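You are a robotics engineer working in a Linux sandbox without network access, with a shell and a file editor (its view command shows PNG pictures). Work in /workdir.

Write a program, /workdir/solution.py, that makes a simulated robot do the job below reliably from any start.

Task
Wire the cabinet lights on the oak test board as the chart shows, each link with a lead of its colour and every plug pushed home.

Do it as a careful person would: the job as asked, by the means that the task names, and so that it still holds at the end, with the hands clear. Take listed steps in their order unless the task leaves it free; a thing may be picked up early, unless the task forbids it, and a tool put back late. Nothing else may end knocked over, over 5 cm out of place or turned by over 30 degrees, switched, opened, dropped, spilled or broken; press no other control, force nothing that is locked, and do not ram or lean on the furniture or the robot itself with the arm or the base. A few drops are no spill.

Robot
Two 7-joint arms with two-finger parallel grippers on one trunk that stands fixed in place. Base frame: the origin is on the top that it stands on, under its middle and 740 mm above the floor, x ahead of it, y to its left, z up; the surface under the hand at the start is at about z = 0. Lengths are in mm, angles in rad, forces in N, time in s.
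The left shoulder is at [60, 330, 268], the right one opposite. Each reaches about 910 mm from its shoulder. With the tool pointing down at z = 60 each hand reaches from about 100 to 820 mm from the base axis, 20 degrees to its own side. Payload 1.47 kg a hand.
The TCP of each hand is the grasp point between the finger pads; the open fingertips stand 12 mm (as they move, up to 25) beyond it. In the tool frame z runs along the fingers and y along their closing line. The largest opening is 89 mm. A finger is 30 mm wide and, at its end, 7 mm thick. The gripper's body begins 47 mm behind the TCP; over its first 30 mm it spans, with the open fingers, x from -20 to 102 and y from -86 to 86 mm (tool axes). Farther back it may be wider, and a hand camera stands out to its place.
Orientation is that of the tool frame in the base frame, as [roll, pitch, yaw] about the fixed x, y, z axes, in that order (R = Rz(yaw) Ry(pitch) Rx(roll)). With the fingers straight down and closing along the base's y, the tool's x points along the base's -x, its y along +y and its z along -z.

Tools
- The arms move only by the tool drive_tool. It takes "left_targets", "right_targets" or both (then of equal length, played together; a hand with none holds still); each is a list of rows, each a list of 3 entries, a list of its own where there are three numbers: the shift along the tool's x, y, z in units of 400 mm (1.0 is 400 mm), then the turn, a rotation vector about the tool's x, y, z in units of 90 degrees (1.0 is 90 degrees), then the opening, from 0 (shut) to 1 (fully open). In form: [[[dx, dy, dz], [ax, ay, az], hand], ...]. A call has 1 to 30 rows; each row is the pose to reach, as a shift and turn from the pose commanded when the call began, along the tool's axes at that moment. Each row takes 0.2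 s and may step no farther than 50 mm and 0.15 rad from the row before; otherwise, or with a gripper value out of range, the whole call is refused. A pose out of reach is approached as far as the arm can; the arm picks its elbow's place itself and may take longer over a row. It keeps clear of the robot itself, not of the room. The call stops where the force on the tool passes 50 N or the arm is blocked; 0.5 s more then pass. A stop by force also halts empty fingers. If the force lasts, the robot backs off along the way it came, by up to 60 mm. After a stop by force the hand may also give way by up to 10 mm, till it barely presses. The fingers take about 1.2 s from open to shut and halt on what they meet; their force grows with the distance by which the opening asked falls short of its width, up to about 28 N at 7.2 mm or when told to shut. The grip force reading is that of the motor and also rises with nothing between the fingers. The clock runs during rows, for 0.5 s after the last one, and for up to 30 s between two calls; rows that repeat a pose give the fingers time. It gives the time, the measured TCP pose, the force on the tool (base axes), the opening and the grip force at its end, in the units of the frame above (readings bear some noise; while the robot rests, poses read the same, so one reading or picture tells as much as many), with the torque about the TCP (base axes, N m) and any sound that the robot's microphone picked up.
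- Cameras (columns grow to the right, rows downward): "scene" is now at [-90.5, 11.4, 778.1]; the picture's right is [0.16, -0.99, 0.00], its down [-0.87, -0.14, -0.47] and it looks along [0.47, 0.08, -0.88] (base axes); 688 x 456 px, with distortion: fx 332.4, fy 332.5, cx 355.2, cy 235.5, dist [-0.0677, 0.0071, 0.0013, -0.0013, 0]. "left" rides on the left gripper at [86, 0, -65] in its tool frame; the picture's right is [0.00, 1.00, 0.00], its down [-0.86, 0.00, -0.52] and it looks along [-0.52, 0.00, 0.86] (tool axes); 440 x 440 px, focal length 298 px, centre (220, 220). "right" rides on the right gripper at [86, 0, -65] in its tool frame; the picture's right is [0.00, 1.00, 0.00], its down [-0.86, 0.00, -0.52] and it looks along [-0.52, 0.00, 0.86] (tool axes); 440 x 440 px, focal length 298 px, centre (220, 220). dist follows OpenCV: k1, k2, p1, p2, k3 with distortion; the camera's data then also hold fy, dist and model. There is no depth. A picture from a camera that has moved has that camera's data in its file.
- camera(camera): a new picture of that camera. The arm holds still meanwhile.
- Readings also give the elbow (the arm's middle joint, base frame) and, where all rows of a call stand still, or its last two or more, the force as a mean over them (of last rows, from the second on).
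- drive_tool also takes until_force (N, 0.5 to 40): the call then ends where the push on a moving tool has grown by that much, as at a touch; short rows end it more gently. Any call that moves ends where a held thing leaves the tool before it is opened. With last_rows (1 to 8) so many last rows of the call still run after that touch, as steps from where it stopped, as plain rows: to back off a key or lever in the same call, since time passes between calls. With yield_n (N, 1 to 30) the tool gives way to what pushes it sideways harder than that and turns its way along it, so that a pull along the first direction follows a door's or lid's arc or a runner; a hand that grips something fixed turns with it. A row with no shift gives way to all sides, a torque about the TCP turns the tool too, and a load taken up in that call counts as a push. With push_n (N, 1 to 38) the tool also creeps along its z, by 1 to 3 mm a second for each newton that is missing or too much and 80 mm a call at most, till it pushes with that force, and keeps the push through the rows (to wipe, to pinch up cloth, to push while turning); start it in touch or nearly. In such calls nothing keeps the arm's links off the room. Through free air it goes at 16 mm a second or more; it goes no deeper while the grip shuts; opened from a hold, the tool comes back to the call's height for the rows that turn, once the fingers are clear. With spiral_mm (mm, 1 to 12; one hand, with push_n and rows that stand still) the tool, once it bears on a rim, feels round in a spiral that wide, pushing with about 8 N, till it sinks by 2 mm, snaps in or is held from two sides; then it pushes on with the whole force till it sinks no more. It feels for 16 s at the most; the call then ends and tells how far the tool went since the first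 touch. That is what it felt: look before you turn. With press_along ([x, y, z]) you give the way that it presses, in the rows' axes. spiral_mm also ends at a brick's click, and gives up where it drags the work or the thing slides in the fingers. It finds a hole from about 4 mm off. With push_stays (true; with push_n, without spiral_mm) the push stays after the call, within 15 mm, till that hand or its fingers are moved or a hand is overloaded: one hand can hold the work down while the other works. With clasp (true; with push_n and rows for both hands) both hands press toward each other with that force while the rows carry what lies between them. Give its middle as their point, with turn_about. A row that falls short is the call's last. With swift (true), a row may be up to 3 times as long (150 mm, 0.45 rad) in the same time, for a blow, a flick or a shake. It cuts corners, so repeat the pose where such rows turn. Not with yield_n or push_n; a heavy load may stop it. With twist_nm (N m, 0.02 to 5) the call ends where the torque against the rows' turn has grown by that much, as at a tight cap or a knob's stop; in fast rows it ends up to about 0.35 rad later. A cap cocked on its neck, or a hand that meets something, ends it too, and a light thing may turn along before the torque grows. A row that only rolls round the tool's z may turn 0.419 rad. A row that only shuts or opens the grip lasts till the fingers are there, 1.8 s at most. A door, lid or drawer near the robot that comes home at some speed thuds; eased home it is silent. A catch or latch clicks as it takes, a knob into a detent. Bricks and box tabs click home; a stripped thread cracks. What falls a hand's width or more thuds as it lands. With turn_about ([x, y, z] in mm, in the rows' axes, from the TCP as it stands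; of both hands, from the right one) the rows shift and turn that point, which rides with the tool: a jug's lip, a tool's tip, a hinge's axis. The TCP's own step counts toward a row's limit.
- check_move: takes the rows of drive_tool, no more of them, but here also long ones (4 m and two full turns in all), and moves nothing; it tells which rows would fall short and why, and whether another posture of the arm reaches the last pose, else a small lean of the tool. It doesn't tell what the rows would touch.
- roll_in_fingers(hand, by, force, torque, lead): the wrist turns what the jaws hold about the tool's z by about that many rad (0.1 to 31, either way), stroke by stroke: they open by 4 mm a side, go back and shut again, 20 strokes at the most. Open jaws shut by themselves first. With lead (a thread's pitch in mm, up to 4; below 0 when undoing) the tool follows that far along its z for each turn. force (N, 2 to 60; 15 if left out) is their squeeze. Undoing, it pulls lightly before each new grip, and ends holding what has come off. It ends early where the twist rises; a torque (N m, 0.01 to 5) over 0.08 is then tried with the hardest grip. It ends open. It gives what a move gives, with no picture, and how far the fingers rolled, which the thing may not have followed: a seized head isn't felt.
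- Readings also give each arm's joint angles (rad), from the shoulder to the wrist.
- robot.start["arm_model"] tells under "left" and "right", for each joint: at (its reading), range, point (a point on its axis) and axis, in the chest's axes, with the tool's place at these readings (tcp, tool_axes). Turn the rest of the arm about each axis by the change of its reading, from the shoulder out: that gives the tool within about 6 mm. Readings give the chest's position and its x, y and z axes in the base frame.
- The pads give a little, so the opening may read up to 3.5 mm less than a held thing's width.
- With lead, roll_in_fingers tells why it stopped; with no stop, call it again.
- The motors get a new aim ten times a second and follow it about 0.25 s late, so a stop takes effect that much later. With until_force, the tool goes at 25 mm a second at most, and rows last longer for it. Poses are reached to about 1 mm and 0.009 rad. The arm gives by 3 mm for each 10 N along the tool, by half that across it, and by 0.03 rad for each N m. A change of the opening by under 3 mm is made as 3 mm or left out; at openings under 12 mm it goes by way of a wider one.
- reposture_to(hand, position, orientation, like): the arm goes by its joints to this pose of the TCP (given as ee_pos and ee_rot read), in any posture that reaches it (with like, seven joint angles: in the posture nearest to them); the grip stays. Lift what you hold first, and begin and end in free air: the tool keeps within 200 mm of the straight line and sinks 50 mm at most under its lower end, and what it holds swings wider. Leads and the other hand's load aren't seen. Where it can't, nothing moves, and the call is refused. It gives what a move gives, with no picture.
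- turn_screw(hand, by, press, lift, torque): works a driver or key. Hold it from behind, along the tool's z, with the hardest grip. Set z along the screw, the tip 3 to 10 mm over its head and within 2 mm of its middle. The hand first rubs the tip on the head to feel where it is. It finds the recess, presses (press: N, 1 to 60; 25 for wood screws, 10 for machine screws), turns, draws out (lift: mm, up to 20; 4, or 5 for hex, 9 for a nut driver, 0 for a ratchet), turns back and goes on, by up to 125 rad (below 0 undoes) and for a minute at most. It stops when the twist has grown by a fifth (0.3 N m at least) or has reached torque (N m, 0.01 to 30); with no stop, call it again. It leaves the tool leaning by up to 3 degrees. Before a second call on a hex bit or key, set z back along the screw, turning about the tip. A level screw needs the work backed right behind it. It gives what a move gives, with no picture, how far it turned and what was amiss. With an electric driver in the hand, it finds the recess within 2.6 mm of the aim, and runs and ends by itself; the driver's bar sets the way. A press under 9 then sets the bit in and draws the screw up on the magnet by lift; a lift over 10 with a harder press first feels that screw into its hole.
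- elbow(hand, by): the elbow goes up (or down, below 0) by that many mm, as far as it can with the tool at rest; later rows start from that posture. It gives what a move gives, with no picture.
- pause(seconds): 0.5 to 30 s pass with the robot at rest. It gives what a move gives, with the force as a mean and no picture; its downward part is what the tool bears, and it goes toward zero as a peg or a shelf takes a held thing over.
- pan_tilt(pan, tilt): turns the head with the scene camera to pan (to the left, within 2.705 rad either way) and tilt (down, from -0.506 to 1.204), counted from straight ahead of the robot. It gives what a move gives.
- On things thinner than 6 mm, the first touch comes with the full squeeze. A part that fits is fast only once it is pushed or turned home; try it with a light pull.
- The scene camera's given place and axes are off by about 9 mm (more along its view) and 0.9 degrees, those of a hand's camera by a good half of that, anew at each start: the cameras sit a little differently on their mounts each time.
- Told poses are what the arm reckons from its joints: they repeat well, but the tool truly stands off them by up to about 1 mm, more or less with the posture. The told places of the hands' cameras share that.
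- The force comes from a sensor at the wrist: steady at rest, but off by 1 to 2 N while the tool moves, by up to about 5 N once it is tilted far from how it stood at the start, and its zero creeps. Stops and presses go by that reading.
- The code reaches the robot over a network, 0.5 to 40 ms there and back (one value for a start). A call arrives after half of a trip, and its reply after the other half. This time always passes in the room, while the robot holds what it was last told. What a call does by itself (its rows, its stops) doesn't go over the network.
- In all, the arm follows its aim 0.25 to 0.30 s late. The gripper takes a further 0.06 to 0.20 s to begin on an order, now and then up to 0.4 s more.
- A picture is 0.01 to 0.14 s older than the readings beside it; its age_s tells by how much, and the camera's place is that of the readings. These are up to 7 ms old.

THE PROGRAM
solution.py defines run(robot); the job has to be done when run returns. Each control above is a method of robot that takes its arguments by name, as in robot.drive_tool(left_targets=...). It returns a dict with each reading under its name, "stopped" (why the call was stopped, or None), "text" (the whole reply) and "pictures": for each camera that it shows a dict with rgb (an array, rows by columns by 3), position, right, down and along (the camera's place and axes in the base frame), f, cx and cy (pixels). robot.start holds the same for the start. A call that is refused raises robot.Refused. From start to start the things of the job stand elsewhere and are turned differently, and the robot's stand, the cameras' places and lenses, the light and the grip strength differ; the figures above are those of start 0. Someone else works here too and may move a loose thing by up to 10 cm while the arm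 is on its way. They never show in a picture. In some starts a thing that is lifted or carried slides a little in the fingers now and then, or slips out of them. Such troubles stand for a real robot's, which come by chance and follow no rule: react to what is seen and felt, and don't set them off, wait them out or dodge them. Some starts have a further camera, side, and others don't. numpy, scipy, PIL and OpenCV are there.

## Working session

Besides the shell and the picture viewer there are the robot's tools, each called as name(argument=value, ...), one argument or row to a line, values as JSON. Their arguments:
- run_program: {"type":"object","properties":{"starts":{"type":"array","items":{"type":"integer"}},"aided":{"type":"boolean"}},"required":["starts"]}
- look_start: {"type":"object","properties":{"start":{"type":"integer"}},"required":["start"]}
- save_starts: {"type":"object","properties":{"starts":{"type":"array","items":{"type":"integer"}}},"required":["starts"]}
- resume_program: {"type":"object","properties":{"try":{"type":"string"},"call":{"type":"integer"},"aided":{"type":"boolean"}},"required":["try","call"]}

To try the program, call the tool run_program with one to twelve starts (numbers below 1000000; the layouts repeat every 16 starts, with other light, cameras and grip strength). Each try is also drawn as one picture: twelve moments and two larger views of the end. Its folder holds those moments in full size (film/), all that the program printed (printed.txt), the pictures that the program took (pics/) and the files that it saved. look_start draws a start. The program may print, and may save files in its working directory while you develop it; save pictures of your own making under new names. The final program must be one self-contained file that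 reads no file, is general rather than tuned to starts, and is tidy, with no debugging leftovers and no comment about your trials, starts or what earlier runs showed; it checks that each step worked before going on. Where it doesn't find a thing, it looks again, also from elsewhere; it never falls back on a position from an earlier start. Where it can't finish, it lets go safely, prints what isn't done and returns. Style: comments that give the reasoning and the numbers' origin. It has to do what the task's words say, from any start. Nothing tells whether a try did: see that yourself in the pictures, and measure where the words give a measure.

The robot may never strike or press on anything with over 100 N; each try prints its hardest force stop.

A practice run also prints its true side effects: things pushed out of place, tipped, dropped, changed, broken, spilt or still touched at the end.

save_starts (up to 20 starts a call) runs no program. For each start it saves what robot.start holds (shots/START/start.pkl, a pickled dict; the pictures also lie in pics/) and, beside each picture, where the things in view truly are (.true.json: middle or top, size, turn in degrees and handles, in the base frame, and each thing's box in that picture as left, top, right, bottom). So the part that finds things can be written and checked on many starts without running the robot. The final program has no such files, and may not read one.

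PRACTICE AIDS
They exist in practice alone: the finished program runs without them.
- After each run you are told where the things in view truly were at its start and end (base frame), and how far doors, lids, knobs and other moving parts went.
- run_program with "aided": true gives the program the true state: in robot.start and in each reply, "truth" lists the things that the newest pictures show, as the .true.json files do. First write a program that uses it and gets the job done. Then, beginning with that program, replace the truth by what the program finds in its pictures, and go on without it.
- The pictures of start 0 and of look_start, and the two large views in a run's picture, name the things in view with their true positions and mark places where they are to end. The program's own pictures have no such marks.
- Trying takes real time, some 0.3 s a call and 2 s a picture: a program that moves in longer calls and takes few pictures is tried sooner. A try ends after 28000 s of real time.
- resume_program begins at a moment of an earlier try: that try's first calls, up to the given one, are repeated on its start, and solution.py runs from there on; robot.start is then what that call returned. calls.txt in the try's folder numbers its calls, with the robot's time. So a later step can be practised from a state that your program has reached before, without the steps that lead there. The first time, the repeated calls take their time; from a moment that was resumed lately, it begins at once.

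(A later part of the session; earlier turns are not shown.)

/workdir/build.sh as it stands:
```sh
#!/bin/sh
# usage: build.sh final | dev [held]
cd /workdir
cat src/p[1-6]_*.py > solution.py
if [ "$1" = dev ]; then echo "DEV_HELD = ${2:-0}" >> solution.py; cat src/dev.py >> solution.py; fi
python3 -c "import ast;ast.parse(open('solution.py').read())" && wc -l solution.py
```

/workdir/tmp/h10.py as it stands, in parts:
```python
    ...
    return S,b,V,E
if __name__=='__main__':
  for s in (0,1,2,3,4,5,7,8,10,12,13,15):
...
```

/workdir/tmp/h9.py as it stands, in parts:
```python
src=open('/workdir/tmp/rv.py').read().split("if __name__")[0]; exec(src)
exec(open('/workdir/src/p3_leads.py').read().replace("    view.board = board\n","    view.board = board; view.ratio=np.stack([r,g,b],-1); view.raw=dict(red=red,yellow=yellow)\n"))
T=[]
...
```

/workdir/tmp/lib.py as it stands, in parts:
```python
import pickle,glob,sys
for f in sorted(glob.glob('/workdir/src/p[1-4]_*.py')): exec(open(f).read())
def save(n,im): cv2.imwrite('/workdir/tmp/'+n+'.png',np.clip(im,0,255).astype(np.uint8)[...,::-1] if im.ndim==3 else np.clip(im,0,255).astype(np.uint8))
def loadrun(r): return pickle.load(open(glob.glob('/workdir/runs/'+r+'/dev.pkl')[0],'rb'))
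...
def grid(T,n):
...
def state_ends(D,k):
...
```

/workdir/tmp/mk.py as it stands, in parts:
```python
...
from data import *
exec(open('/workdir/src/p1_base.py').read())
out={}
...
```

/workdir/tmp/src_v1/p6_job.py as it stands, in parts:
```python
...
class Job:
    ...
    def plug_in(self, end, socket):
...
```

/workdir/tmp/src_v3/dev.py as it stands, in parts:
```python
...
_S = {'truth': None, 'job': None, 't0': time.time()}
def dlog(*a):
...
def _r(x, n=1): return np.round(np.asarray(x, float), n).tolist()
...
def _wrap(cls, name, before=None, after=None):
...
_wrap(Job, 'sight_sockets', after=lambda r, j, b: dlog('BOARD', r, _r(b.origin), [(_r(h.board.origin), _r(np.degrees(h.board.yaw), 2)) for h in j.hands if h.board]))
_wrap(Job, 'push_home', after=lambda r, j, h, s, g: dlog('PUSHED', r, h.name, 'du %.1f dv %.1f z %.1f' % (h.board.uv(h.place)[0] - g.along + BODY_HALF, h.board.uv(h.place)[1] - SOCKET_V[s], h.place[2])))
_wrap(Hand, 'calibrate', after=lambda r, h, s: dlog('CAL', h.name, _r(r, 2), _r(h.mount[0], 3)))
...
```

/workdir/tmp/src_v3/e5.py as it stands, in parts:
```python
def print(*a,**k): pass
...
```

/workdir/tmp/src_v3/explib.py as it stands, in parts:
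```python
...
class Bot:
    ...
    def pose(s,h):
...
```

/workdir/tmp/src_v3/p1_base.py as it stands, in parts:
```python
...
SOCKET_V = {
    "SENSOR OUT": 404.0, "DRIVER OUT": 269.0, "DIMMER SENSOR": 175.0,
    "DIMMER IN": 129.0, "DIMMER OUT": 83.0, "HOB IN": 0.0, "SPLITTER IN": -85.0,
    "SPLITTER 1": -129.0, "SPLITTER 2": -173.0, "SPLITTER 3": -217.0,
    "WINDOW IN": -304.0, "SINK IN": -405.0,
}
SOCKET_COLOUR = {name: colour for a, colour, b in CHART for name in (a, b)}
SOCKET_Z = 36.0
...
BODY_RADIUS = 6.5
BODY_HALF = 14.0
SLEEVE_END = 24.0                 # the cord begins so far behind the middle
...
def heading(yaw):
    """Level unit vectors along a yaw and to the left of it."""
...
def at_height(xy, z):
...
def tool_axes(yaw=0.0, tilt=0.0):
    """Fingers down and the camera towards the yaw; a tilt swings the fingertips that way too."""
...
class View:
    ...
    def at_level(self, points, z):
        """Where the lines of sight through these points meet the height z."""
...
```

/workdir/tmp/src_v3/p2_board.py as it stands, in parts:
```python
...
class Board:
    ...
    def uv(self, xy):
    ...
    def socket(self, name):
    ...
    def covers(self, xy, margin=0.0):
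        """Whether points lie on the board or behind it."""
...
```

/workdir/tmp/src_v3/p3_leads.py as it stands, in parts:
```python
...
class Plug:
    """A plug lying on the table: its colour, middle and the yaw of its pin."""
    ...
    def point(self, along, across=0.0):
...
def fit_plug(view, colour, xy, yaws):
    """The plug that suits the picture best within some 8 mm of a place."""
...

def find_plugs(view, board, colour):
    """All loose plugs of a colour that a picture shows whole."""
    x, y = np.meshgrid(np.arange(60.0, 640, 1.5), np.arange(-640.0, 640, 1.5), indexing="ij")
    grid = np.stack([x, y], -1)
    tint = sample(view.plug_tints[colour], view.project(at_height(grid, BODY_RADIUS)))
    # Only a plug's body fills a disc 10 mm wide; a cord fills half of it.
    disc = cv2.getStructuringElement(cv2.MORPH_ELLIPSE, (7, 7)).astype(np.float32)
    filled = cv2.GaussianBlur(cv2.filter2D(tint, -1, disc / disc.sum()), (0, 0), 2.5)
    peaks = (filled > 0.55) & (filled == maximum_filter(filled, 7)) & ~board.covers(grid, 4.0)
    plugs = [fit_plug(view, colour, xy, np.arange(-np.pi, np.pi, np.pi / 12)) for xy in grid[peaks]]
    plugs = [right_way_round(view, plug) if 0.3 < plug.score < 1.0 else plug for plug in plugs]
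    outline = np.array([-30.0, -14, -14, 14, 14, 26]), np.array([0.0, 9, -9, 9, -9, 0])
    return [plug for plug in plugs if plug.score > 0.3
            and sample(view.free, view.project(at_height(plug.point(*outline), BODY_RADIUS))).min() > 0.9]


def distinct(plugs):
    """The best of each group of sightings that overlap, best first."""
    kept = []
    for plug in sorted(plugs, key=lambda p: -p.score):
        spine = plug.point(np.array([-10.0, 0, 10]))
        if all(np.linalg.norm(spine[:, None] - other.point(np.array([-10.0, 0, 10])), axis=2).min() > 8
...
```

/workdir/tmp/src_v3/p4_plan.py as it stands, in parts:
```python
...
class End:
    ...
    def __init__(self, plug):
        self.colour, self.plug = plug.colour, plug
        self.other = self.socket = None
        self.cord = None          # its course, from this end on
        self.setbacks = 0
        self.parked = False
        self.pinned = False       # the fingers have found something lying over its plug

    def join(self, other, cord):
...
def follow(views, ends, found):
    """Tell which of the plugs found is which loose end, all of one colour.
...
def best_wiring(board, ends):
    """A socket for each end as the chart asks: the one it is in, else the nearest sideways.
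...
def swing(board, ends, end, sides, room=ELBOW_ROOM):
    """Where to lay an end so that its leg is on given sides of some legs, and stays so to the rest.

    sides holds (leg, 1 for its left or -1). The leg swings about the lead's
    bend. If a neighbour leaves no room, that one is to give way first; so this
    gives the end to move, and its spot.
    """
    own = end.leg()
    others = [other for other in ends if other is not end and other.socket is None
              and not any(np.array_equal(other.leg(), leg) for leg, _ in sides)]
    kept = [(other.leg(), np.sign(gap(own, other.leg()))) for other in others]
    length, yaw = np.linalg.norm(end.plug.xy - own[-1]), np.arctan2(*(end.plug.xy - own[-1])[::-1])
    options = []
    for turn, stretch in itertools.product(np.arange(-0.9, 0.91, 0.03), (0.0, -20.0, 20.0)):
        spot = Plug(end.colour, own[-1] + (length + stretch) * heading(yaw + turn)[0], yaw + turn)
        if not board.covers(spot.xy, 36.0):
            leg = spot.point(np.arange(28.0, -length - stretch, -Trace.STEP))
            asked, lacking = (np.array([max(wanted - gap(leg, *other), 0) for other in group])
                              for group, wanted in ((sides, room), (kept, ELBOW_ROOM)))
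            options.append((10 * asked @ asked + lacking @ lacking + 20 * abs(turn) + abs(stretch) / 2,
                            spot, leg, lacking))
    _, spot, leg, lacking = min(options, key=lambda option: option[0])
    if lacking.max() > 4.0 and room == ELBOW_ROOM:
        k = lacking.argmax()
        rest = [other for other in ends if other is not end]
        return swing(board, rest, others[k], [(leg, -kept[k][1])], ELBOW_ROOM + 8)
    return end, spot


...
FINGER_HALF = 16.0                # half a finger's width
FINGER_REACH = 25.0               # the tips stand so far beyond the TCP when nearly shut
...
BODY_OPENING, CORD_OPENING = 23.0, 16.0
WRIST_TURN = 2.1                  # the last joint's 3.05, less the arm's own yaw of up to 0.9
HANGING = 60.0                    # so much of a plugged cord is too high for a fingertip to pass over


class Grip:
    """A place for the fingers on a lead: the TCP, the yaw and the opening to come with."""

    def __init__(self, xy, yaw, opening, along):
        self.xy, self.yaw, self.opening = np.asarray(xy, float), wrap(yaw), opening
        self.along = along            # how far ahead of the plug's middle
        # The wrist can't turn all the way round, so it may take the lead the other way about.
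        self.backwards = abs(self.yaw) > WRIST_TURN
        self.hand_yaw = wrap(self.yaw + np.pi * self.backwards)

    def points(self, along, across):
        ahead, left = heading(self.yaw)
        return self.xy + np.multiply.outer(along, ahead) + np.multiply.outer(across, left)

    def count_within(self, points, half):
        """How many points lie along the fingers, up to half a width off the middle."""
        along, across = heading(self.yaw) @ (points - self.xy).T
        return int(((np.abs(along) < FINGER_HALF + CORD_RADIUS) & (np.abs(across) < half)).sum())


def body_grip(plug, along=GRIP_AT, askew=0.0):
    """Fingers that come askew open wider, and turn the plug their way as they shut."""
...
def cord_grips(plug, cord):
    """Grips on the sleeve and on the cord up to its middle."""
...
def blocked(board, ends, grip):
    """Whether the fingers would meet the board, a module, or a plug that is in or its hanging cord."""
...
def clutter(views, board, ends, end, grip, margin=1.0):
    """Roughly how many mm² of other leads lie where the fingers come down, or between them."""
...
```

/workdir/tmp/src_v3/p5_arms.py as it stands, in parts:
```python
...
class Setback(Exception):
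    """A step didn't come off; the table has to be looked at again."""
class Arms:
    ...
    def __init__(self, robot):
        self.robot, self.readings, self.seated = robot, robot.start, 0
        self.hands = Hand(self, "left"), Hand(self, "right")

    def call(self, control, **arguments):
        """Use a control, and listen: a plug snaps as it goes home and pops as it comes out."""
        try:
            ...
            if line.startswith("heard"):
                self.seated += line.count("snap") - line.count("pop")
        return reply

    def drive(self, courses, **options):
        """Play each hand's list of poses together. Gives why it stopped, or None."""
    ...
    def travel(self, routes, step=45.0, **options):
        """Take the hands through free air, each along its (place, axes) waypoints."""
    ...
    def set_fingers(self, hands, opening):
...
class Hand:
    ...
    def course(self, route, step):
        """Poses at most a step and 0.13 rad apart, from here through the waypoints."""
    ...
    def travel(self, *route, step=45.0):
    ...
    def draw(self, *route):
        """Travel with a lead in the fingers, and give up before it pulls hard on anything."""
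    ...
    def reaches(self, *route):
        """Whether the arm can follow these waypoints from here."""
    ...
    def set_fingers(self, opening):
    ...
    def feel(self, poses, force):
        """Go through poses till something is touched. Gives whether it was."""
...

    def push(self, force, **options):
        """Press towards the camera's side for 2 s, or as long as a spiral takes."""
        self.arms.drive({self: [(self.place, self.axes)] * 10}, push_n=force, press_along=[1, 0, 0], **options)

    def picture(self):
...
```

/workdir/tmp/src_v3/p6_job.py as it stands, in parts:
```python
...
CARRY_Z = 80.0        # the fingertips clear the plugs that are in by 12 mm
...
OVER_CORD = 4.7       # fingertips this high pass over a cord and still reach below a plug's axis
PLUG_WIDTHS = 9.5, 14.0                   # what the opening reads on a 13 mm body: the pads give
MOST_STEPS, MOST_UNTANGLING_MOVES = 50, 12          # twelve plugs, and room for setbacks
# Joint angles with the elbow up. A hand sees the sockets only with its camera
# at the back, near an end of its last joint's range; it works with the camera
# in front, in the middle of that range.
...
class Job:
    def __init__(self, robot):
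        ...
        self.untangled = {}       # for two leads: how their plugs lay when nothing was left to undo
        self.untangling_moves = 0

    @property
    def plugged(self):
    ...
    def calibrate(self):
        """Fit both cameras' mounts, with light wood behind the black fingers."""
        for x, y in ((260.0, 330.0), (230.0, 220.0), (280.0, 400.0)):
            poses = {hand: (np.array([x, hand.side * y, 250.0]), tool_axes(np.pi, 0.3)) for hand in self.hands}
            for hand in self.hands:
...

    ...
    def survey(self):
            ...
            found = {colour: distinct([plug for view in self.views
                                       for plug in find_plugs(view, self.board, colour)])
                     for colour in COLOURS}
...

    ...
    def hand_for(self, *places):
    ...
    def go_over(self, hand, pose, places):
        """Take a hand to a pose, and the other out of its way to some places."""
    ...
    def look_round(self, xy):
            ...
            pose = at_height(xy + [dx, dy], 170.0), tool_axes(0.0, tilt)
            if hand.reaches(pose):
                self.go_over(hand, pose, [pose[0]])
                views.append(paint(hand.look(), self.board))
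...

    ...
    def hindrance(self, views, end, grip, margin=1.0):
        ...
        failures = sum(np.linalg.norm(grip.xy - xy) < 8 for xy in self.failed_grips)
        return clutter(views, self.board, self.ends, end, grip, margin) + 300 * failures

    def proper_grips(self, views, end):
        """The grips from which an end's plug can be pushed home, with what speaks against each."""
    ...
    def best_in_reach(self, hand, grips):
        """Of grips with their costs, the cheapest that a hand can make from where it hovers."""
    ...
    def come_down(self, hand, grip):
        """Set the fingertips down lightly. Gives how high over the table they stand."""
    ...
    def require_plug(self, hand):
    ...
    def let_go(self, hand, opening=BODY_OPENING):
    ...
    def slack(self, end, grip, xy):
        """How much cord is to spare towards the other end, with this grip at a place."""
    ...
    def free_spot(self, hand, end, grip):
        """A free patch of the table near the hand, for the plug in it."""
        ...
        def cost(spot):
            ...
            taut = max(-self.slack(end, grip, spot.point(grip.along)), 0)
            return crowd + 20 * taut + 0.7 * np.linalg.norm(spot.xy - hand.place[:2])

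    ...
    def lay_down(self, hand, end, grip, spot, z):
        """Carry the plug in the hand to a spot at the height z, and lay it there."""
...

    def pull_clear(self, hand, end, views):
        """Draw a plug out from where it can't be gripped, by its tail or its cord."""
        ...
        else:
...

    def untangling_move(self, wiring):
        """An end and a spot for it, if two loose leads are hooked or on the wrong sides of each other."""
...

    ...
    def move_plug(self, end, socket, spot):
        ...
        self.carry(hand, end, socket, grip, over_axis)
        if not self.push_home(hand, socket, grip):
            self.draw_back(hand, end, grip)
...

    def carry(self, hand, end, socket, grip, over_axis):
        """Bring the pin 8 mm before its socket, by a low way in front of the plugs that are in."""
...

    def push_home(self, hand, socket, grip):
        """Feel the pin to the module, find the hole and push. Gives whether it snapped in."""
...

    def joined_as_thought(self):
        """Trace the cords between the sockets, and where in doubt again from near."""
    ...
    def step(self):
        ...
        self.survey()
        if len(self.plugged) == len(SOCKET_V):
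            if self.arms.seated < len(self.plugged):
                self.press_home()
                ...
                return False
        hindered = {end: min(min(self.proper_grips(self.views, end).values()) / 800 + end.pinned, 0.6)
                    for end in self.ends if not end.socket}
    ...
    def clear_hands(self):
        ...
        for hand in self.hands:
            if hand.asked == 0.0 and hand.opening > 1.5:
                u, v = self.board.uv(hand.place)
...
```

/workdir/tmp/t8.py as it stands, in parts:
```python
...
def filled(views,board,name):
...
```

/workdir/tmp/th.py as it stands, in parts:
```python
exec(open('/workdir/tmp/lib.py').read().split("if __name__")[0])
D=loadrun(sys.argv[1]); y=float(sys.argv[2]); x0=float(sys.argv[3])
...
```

```bash
cd /workdir && python3 - <<'E'
import re
def sub(f,a,b,n=1):
    s=open(f).read(); assert s.count(a)>=1,(f,a); assert n==0 or s.count(a)==n,(f,a,s.count(a)); open(f,'w').write(s.replace(a,b))
p3,p4,p5,p6=['src/'+x for x in('p3_leads.py','p4_plan.py','p5_arms.py','p6_job.py')]

# plugged plugs are no loose plugs
sub(p3,'''def find_plugs(view, board, colour):
    """All loose plugs of a colour that a picture shows whole."""''','''def find_plugs(view, board, colour, plugged):
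    """All loose plugs of a colour that a picture shows whole, given the sockets that are filled."""''')
sub(p3,'''    outline = np.array([-30.0, -14, -14, 14, 14, 26]), np.array([0.0, 9, -9, 9, -9, 0])
    return [plug for plug in plugs if plug.score > 0.3
''','''    outline = np.array([-30.0, -14, -14, 14, 14, 26]), np.array([0.0, 9, -9, 9, -9, 0])

    def in_socket(plug):
        """Seen from over the board, a plug that is in seems to lie on the table before it."""
        u, v = board.uv(view.at_level(at_height(plug.xy, BODY_RADIUS), SOCKET_Z))
        return u > -2 * BODY_HALF and any(SOCKET_COLOUR[name] == colour and abs(v - SOCKET_V[name]) < 9
                                          for name in plugged)

    return [plug for plug in plugs if plug.score > 0.3 and not in_socket(plug)
''')
sub(p6,"for plug in find_plugs(view, self.board, colour)])","for plug in find_plugs(view, self.board, colour, self.plugged)])")

# shoulder zone
sub(p4,'''HANGING = 60.0 ''','''SHOULDERS = np.array([[60.0, 330.0], [60.0, -330.0]])
HANGING = 60.0 ''')
sub(p4,'''class Grip:
''','''def cramped(xy, room=240.0):
    """Whether a hand working there would fold its arm so far that the elbow swings out sideways."""
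    return np.linalg.norm(SHOULDERS - xy[:2], axis=1).min() < room


class Grip:
''')
sub(p4,'''            options.append((10 * asked @ asked + lacking @ lacking + 20 * abs(turn) + abs(stretch) / 2,
                            spot, leg, lacking))''','''            cost = 10 * asked @ asked + lacking @ lacking + 20 * abs(turn) + abs(stretch) / 2
            options.append((cost + 1e4 * cramped(spot.xy), spot, leg, lacking))''')

sub(p4,'''        self.pinned = False       # the fingers have found something lying over its plug
''','''        self.pinned = False       # the fingers have found something lying over its plug
''')

# sounds
sub(p5,"self.robot, self.readings, self.seated = robot, robot.start, 0","self.robot, self.readings = robot, robot.start\n        self.snaps = self.pops = 0")
sub(p5,'''                self.seated += line.count("snap") - line.count("pop")''','''                self.snaps += line.count("snap")
                self.pops += line.count("pop")''')
sub(p5,'''    def push(self, force, **options):
        """Press towards the camera's side for 2 s, or as long as a spiral takes."""
        self.arms.drive({self: [(self.place, self.axes)] * 10}, push_n=force, press_along=[1, 0, 0], **options)
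''','''    def feel_to(self, place, axes, step, force):
        return self.feel(self.course([(place, axes)], step), force)

    def find_hole(self):
        """Feel round with the pin, which points to the camera's side, and push it in."""
        self.arms.drive({self: [(self.place, self.axes)] * 10}, push_n=25.0, press_along=[1, 0, 0], spiral_mm=5.0)
''')

sub(p6,'''        for x, y in ((260.0, 330.0), (230.0, 220.0), (280.0, 400.0)):
            poses = {hand: (np.array([x, hand.side * y, 250.0]), tool_axes(np.pi, 0.3)) for hand in self.hands}''',
'''        for x, y, tilt in ((320.0, 200.0, 0.5), (300.0, 280.0, 0.5), (270.0, 180.0, 0.3)):
            poses = {hand: (np.array([x, hand.side * y, 250.0]), tool_axes(np.pi, tilt)) for hand in self.hands}''')
sub(p6,"            if hand.reaches(pose):\n","            if not cramped(pose[0], 150.0) and hand.reaches(pose):\n")
sub(p6,'''        return clutter(views, self.board, self.ends, end, grip, margin) + 300 * failures''',
'''        return clutter(views, self.board, self.ends, end, grip, margin) + 300 * (failures + cramped(grip.xy))''')
sub(p6,'''            return crowd + 20 * taut + 0.7 * np.linalg.norm(spot.xy - hand.place[:2])''',
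'''            return crowd + 20 * taut + 0.7 * np.linalg.norm(spot.xy - hand.place[:2]) + 1e4 * cramped(spot.xy)''')

s=open(p6).read()
a=s.index("    def pull_clear("); b=s.index("    def untangling_move(")
s=s[:a]+'''    def best_pull(self, end, grip, longest):
        """The shift of a grip, back along its lead or somewhat aside, that frees the plug most."""
        def cost(length, turn, shift):
            xy = grip.xy + shift
            if (self.slack(end, grip, xy) < 0 or cramped(xy)
                    or blocked(self.board, self.ends, Grip(xy, grip.yaw, grip.opening, 0))):
                return np.inf
            moved = body_grip(Plug(end.colour, end.plug.xy + shift, end.plug.yaw))
            return min(self.hindrance(self.views, end, moved, 5.0), 500) - 6 * length + 150 * abs(turn)

        pulls = [(length, turn, -length * heading(grip.yaw + turn)[0])
                 for length in np.linspace(15.0, longest, 6) for turn in np.arange(-1.5, 1.6, 0.5)]
        best = min(pulls, key=lambda pull: cost(*pull))
        return best[2] * (cost(*best) < np.inf)

    def pull_clear(self, hand, end, views):
        """Draw a plug out from where it can't be gripped, by its tail, its sleeve or its cord."""
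        plug = end.plug
        grips = [body_grip(plug, along) for along in (-18.0, -23.0)] + cord_grips(plug, end.cord)
        grip = self.best_in_reach(hand, {grip: 3 * self.hindrance(views, end, grip) - 0.5 * grip.along
                                         for grip in grips})
        if grip is None:
            raise Setback("there is no room to take the lead anywhere")
        self.failed_grips.append(grip.xy)
        near_plug = grip.along > -SLEEVE_END - FINGER_HALF - 5
        if self.come_down(hand, grip) > (OVER_CORD + 1.0 if near_plug else 2.0):
            raise Setback("the fingers came down on something")
        hand.set_fingers(0.0)
        if not CORD_WIDTHS[0] < hand.opening < (PLUG_WIDTHS if near_plug else CORD_WIDTHS)[1]:
            raise Setback("the fingers haven't the lead alone")
        rigid = hand.opening > CORD_WIDTHS[1]
        shift = self.best_pull(end, grip, 35.0 if rigid else 65.0 + 15 * min(end.setbacks, 3))
        start, axes = hand.place, hand.axes
        end.pinned = False
        hand.draw((start + [0, 0, 5.0], axes), (start + np.r_[shift, 5.0], axes))
        plug.xy = plug.xy + shift
        if rigid:
            self.lay_down(hand, end, grip, self.free_spot(hand, end, grip), FINGER_REACH + 21)
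        else:
            self.let_go(hand, grip.opening)

'''+s[b:]

a=s.index("        if not self.push_home(hand, socket, grip):"); b=s.index("    def carry(")
s=s[:a]+'''        self.plug_in(hand, end, socket, grip)

'''+s[b:]

a=s.index("    def push_home("); b=s.index("    def joined_as_thought(")
s=s[:a]+'''    def plug_in(self, hand, end, socket, grip):
        """Feel the pin to the module, find the hole and push till the plug snaps in."""
        board, snaps = hand.board, self.arms.snaps
        home = at_height(board.point(grip.along - BODY_HALF + 2, SOCKET_V[socket]), hand.place[2])
        hand.feel_to(home, tool_axes(board.yaw), 1.2, 3.0)
        touched = hand.place
        hand.find_hole()
        if self.arms.snaps == snaps and (hand.place - touched)[:2] @ board.into < 4.0:
            self.draw_back(hand, end, grip)
            raise Setback("the pin didn't find its hole")
        end.socket = socket
        end.plug = Plug(end.colour, self.board.point(-BODY_HALF, SOCKET_V[socket]), self.board.yaw)
        if self.arms.snaps == snaps:          # the smooth body has slid in the fingers
            self.press(hand, socket)
        self.let_go(hand)
        if self.arms.snaps == snaps:
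            self.unplug(end)
            raise Setback("the plug didn't snap in")

    def at_socket(self, hand, socket, u):
        """The pose in which the fingertips reach just below the axis of a plug in its socket."""
        xy = hand.board.point(u, SOCKET_V[socket])
        return at_height(xy, SOCKET_Z + FINGER_REACH - BODY_RADIUS), tool_axes(hand.board.yaw)

    def press(self, hand, socket):
        """Push a plug that stands in its socket by its sleeve: the fingers can't slide past the body."""
        for u in (BEHIND_BODY, BEHIND_BODY - 6, BEHIND_BODY - 12):
            if hand.asked == 0.0:
                hand.set_fingers(CORD_OPENING + 2)
            if hand.feel_to(*self.at_socket(hand, socket, u), 6.0, 4.0):
                raise Setback(f"the fingers met something before {socket}")
            hand.set_fingers(0.0)
            if hand.opening < PLUG_WIDTHS[0]:
                break
        if hand.opening < CORD_WIDTHS[0]:
            raise Setback(f"there is no plug in {socket}")
        # The arm gives 13 mm under this force, and the plug may have 10 mm to go.
        hand.feel_to(*self.at_socket(hand, socket, u + 30), 2.0, 20.0)

    def draw_back(self, hand, end, grip):
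        """Draw the plug in the hand straight out from a module, and lay it on the table."""
        end.socket = None
        hand.travel((hand.place - np.r_[25 * hand.board.into, 0], hand.axes), step=5.0)
        hand.draw((at_height(hand.board.point(-75.0, hand.board.uv(hand.place)[1]), CARRY_Z), hand.axes))
        self.lay_down(hand, end, grip, self.free_spot(hand, end, grip), CARRY_Z)

    # -- Checking -----------------------------------------------------------

    def over_socket(self, socket, u):
        """Bring the nearer hand over a plug that is in."""
        hand = self.hand_for(self.board.socket(socket))
        hand.asked = BODY_OPENING
        place, axes = self.at_socket(hand, socket, u)
        self.go_over(hand, (at_height(place[:2], CARRY_Z), axes), [place])
        return hand

    def unplug(self, end):
        grip = body_grip(end.plug)
        hand = self.over_socket(end.socket, grip.along - BODY_HALF)
        if hand.feel_to(*self.at_socket(hand, end.socket, grip.along - BODY_HALF), 6.0, 4.0):
            raise Setback("the fingers came down on something")
        hand.set_fingers(0.0)
        self.require_plug(hand)
        self.draw_back(hand, end, grip)

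    def press_all(self):
        """A tug on its cord can slip a plug out of its catch without a sound, so each gets a last push."""
        while self.unpressed:
            pops = self.arms.pops
            hand = self.over_socket(self.unpressed[0], BEHIND_BODY)
            self.press(hand, self.unpressed[0])
            self.let_go(hand)
            if self.arms.pops > pops:
                self.unpressed = list(SOCKET_V)
                raise Setback("a plug was heard to come out")
            self.unpressed.pop(0)

'''+s[b:]

a=s.index("        if len(self.plugged) == len(SOCKET_V):\n            if self.arms.seated"); b=s.index("        hindered = {")
s=s[:a]+'''        if len(self.plugged) == len(SOCKET_V) and self.joined_as_thought():
            done = not self.unpressed
            self.press_all()
            return done
        self.unpressed = list(SOCKET_V)
        wiring = best_wiring(self.board, self.ends)
        for end in self.ends:
            if end.socket not in (None, wiring[end]):
                print(f"The wrong lead is in {end.socket}.")
                self.unplug(end)
                return False
'''+s[b:]
s=s.replace('''        self.untangling_moves = 0
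''','''        self.untangling_moves = 0
        self.unpressed = list(SOCKET_V)
''')
s=s.replace('''PLUG_WIDTHS = 9.5, 14.0                   # what the opening reads on a 13 mm body: the pads give
''','''PLUG_WIDTHS = 9.5, 14.0                   # what the opening reads on a 13 mm body: the pads give
CORD_WIDTHS = 1.5, 4.5                    # and on a 4 mm cord; on the sleeve it reads 6 to 8
BEHIND_BODY = -2 * BODY_HALF - FINGER_HALF - 4        # the TCP's u when the fingers take a seated plug's sleeve
''')
s=s.replace("if hand.asked == 0.0 and hand.opening > 1.5:","if hand.asked == 0.0 and hand.opening > CORD_WIDTHS[0]:")
open(p6,'w').write(s)
E
grep -n "clear_hands" -A12 src/p6_job.py | head -30
```

```text
468:    def clear_hands(self):
469-        """Put down what a hand holds, in front of the board, and lift the hands."""
470-        for hand in self.hands:
471-            if hand.asked == 0.0 and hand.opening > CORD_WIDTHS[0]:
472-                u, v = self.board.uv(hand.place)
473-                xy = self.board.point(min(u, -65.0), v)
474-                hand.feel(hand.course([(at_height(xy, z), hand.axes) for z in (hand.place[2], FINGER_REACH)], 5.0), 5.0)
475-            if hand.place[2] < HOVER_Z - 5:
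476-                self.let_go(hand, max(BODY_OPENING, min(hand.opening + 6, Hand.WIDEST)))
477-
478-    def work(self):
479-        for _ in range(MOST_STEPS):
480-            try:
--
490:                    self.clear_hands()
491-        print("Not done. Sockets still empty:", ", ".join(sorted(set(SOCKET_V) - set(self.plugged))) or "none")
492-
493-
494-def run(robot):
495-    Job(robot).work()
```

```bash
cd /workdir && cat > tmp/ed.py <<'E'
def sub(f,a,b,n=1):
    s=open(f).read(); assert s.count(a)>=1,(f,a); assert n==0 or s.count(a)==n,(f,a,s.count(a)); open(f,'w').write(s.replace(a,b))
p1,p2,p3,p4,p5,p6,dev=['/workdir/src/'+x for x in('p1_base.py','p2_board.py','p3_leads.py','p4_plan.py','p5_arms.py','p6_job.py','dev.py')]
E
python3 - <<'E'
exec(open('/workdir/tmp/ed.py').read())
sub(p4,'''    """Whether a hand working there would fold its arm so far that the elbow swings out sideways."""
    return np.linalg.norm(SHOULDERS - xy[:2], axis=1).min() < room''','''    """By how much a place is too near a shoulder: the folded arm would swing its elbow out sideways."""
    return max(room - np.linalg.norm(SHOULDERS - xy[:2], axis=1).min(), 0.0)''')
sub(p4,"cost + 1e4 * cramped(spot.xy)","cost + 300 * cramped(spot.xy)")
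sub(p6,"300 * (failures + cramped(grip.xy))","300 * failures + 15 * cramped(grip.xy)")
sub(p6,"+ 1e4 * cramped(spot.xy)","+ 100 * cramped(spot.xy)")
sub(p6,'''            if (self.slack(end, grip, xy) < 0 or cramped(xy)
                    or blocked(self.board, self.ends, Grip(xy, grip.yaw, grip.opening, 0))):
''','''            if self.slack(end, grip, xy) < 0 or blocked(self.board, self.ends, Grip(xy, grip.yaw, grip.opening, 0)):
''')
sub(p6,'''            return min(self.hindrance(self.views, end, moved, 5.0), 500) - 6 * length + 150 * abs(turn)''',
'''            crowd = min(self.hindrance(self.views, end, moved, 5.0), 500)
            return crowd - 6 * length + 150 * abs(turn) + 50 * cramped(xy)''')
sub(p6,'''        print("Not done. Sockets still empty:", ", ".join(sorted(set(SOCKET_V) - set(self.plugged))) or "none")''',
'''        empty = [socket for socket in SOCKET_V if socket not in self.plugged]
        print("Not done. " + ("Sockets still empty: " if empty else "Plugs not checked: ")
              + ", ".join(empty or self.unpressed or SOCKET_V) + ".")''')
s=open(dev).read()
a=s.index("_wrap(Job, 'push_home'"); b=s.index("\n",a)
s=s[:a]+'''_wrap(Job, 'plug_in', after=lambda r, j, h, e, s, g: dlog('PLUGGED', s, h.name))
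_wrap(Job, 'press', before=lambda j, h, s: _S.update(sn=j.arms.snaps), after=lambda r, j, h, s: dlog('PRESSED', s, h.name, 'u %.1f opening %.1f' % (h.board.uv(h.place)[0], h.opening), 'SNAP' * (j.arms.snaps - _S['sn'])))
_wrap(Job, 'best_pull', after=lambda r, *a: dlog('PULL', _r(r)))'''+s[b:]
open(dev,'w').write(s)
E
./build.sh dev; grep -n "find_plugs" tmp/*.py | head
```

```text
1745 solution.py
tmp/dev_keep.py:411:def find_plugs(view, board, colour):
tmp/dev_keep.py:1052:                                       for plug in find_plugs(view, self.board, colour)])
tmp/h11.py:6:        E=sum((pair_up(V,distinct([p for v in V for p in find_plugs(v,b,c)])[:n+2],n) for c,n in zip(COLOURS,(2,4,6))),[])
tmp/h4.py:5:    print(s,[[round(p.score,2) for p in distinct([p for v in V for p in find_plugs(v,b,c)])] for c in COLOURS])
tmp/h4.py:7:        print([(p.xy.round(),round(p.yaw,2),round(p.score,2)) for p in distinct([p for v in V for p in find_plugs(v,b,'black')])])
tmp/solution_dev_v3.py:440:def find_plugs(view, board, colour):
tmp/solution_dev_v3.py:1239:                                       for plug in find_plugs(view, self.board, colour)])
tmp/t4.py:11:        P=distinct([p for v in V for p in find_plugs(v,BD[i],c)])
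tmp/t5.py:6:    return distinct([p for v in V for p in find_plugs(v,BD[i],'black')])
tmp/t6.py:7:        P=distinct([p for v in V for p in find_plugs(v,BD[i],c)])[:n]
```

```bash
cd /workdir && cat > tmp/h12.py <<'E'
exec(open('/workdir/tmp/lib.py').read().replace('p[1-4]','p[1-6]').replace("if __name__=='__main__'","if 0"))
D=loadrun('015_start28')
for k in (6,16,17,20,33):
    S,b,V,E=state_ends(D,k)
    for e,d in zip(E,S['ends']): e.cord=d['cord']
    plugged=[e.socket for e in E if e.socket]
    P=distinct([p for v in V for p in find_plugs(v,b,'red',plugged)])
    print(k,[(p.xy.round().tolist(),round(np.degrees(p.yaw)),round(p.score,2)) for p in P])
    if k==16:
        reds=[e for e in E if e.colour=='red']
        reds[0].plug=Plug('red',[382,179],0.6)
        follow(V,reds,P[:3])
        j=Job.__new__(Job); j.board,j.ends,j.views,j.failed_grips=b,E,V,[]
        for e in reds[:2]:
            print(e.plug.xy,min(j.proper_grips(V,e).values()))
            grips = [body_grip(e.plug, along) for along in (-18.0, -23.0)] + cord_grips(e.plug, e.cord)
            c={g: 3 * j.hindrance(V, e, g) - 0.5 * g.along for g in grips}
            g=min(c,key=c.get); t=time.time(); print(g.along,c[g],g.xy,j.best_pull(e,g,65.),time.time()-t,[ (int(g.along),int(min(v,9999))) for g,v in list(c.items())[:14]])
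E
python3 tmp/h12.py
```

```text
6 [([381.0, 196.0], 20, np.float64(1.04)), ([382.0, 180.0], 40, np.float64(0.91)), ([348.0, -65.0], -29, np.float64(0.8))]
16 [([382.0, 195.0], 21, np.float64(0.8))]
[382. 179.] inf
-212.0 106.0 [236.54899709 -19.65413839] [0. 0.] 0.0006062984466552734 [(-18, 9999), (-23, 671), (-32, 9999), (-36, 9999), (-40, 9999), (-44, 9999), (-48, 9999), (-52, 9999), (-56, 9999), (-60, 9999), (-64, 9999), (-68, 9999), (-72, 9999), (-76, 9999)]
[382.2 194.7] inf
-48.0 24.0 [337.80730024 176.733983  ] [-64.92966083   3.02310182] 0.10270428657531738 [(-18, 9999), (-23, 9999), (-32, 9999), (-36, 9999), (-40, 332), (-44, 178), (-48, 24), (-52, 26), (-56, 88), (-60, 219), (-64, 272), (-68, 370), (-72, 420), (-76, 518)]
17 [([381.0, 195.0], 20, np.float64(1.0)), ([385.0, 179.0], 37, np.float64(0.94))]
20 [([382.0, 195.0], 22, np.float64(0.78))]
33 [([385.0, 179.0], 37, np.float64(0.95))]
```

```bash
cd /workdir && python3 - <<'E'
exec(open('/workdir/tmp/ed.py').read())
sub(p3,'''    plugs = [fit_plug(view, colour, xy, np.arange(-np.pi, np.pi, np.pi / 12)) for xy in grid[peaks]]
''','''    yaws = np.arange(-np.pi, np.pi, np.pi / 12)
    plugs = [fit_plug(view, colour, xy, yaws) for xy in grid[peaks]]
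    # Two plugs that touch make a single peak.
    beside = [plug.point(0.0, side * 2.3 * BODY_RADIUS) for plug in plugs for side in (1, -1)]
    plugs += [fit_plug(view, colour, xy, yaws) for xy in beside
              if filled.flat[np.abs(grid - xy).sum(-1).argmin()] > 0.55 and not board.covers(xy, 4.0)]
''')
E
python3 tmp/h12.py
```

```text
6 [([381.0, 196.0], 20, np.float64(1.04)), ([382.0, 179.0], 36, np.float64(0.95)), ([348.0, -65.0], -29, np.float64(0.8))]
16 [([385.0, 180.0], 37, np.float64(0.9)), ([382.0, 195.0], 21, np.float64(0.8))]
[385.26151202 179.64447461] inf
-32.0 16.0 [360.86749272 158.92885836] [-61.94818331  19.68305324] 0.06011343002319336 [(-18, 9999), (-23, 9999), (-32, 16), (-36, 18), (-40, 94), (-44, 197), (-48, 312), (-52, 458), (-56, 460), (-60, 462), (-64, 464), (-68, 466), (-72, 468), (-76, 470)]
[382.2 194.7] inf
-36.0 18.0 [348.54237784 182.09274547] [-64.96417917   2.15764335] 0.09113526344299316 [(-18, 9999), (-23, 9999), (-32, 9999), (-36, 18), (-40, 20), (-44, 22), (-48, 24), (-52, 26), (-56, 88), (-60, 219), (-64, 272), (-68, 370), (-72, 420), (-76, 518)]
17 [([381.0, 195.0], 20, np.float64(1.0)), ([385.0, 179.0], 37, np.float64(0.99))]
20 [([386.0, 180.0], 37, np.float64(0.9)), ([382.0, 195.0], 22, np.float64(0.78))]
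33 [([385.0, 179.0], 37, np.float64(0.95)), ([382.0, 195.0], 21, np.float64(0.77))]
```

```bash
cd /workdir && python3 - <<'E'
exec(open('/workdir/tmp/ed.py').read())
sub(p6,'''            moved = body_grip(Plug(end.colour, end.plug.xy + shift, end.plug.yaw))
            crowd = min(self.hindrance(self.views, end, moved, 5.0), 500)
''','''            way = [body_grip(Plug(end.colour, end.plug.xy + share * shift, end.plug.yaw)) for share in (0.5, 1.0)]
            crowd = sum(min(self.hindrance(self.views, end, stop, 5.0), 600) for stop in way) / 2
''')
E
python3 tmp/h12.py | cut -c1-100; ./build.sh dev
```

```text
6 [([381.0, 196.0], 20, np.float64(1.04)), ([382.0, 179.0], 36, np.float64(0.95)), ([348.0, -65.0], 
16 [([385.0, 180.0], 37, np.float64(0.9)), ([382.0, 195.0], 21, np.float64(0.8))]
[385.26151202 179.64447461] inf
-32.0 16.0 [360.86749272 158.92885836] [-61.94818331  19.68305324] 0.08853363990783691 [(-18, 9999),
[382.2 194.7] inf
-36.0 18.0 [348.54237784 182.09274547] [-64.96417917   2.15764335] 0.13548493385314941 [(-18, 9999),
17 [([381.0, 195.0], 20, np.float64(1.0)), ([385.0, 179.0], 37, np.float64(0.99))]
20 [([386.0, 180.0], 37, np.float64(0.9)), ([382.0, 195.0], 22, np.float64(0.78))]
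33 [([385.0, 179.0], 37, np.float64(0.95)), ([382.0, 195.0], 21, np.float64(0.77))]
1750 solution.py
```

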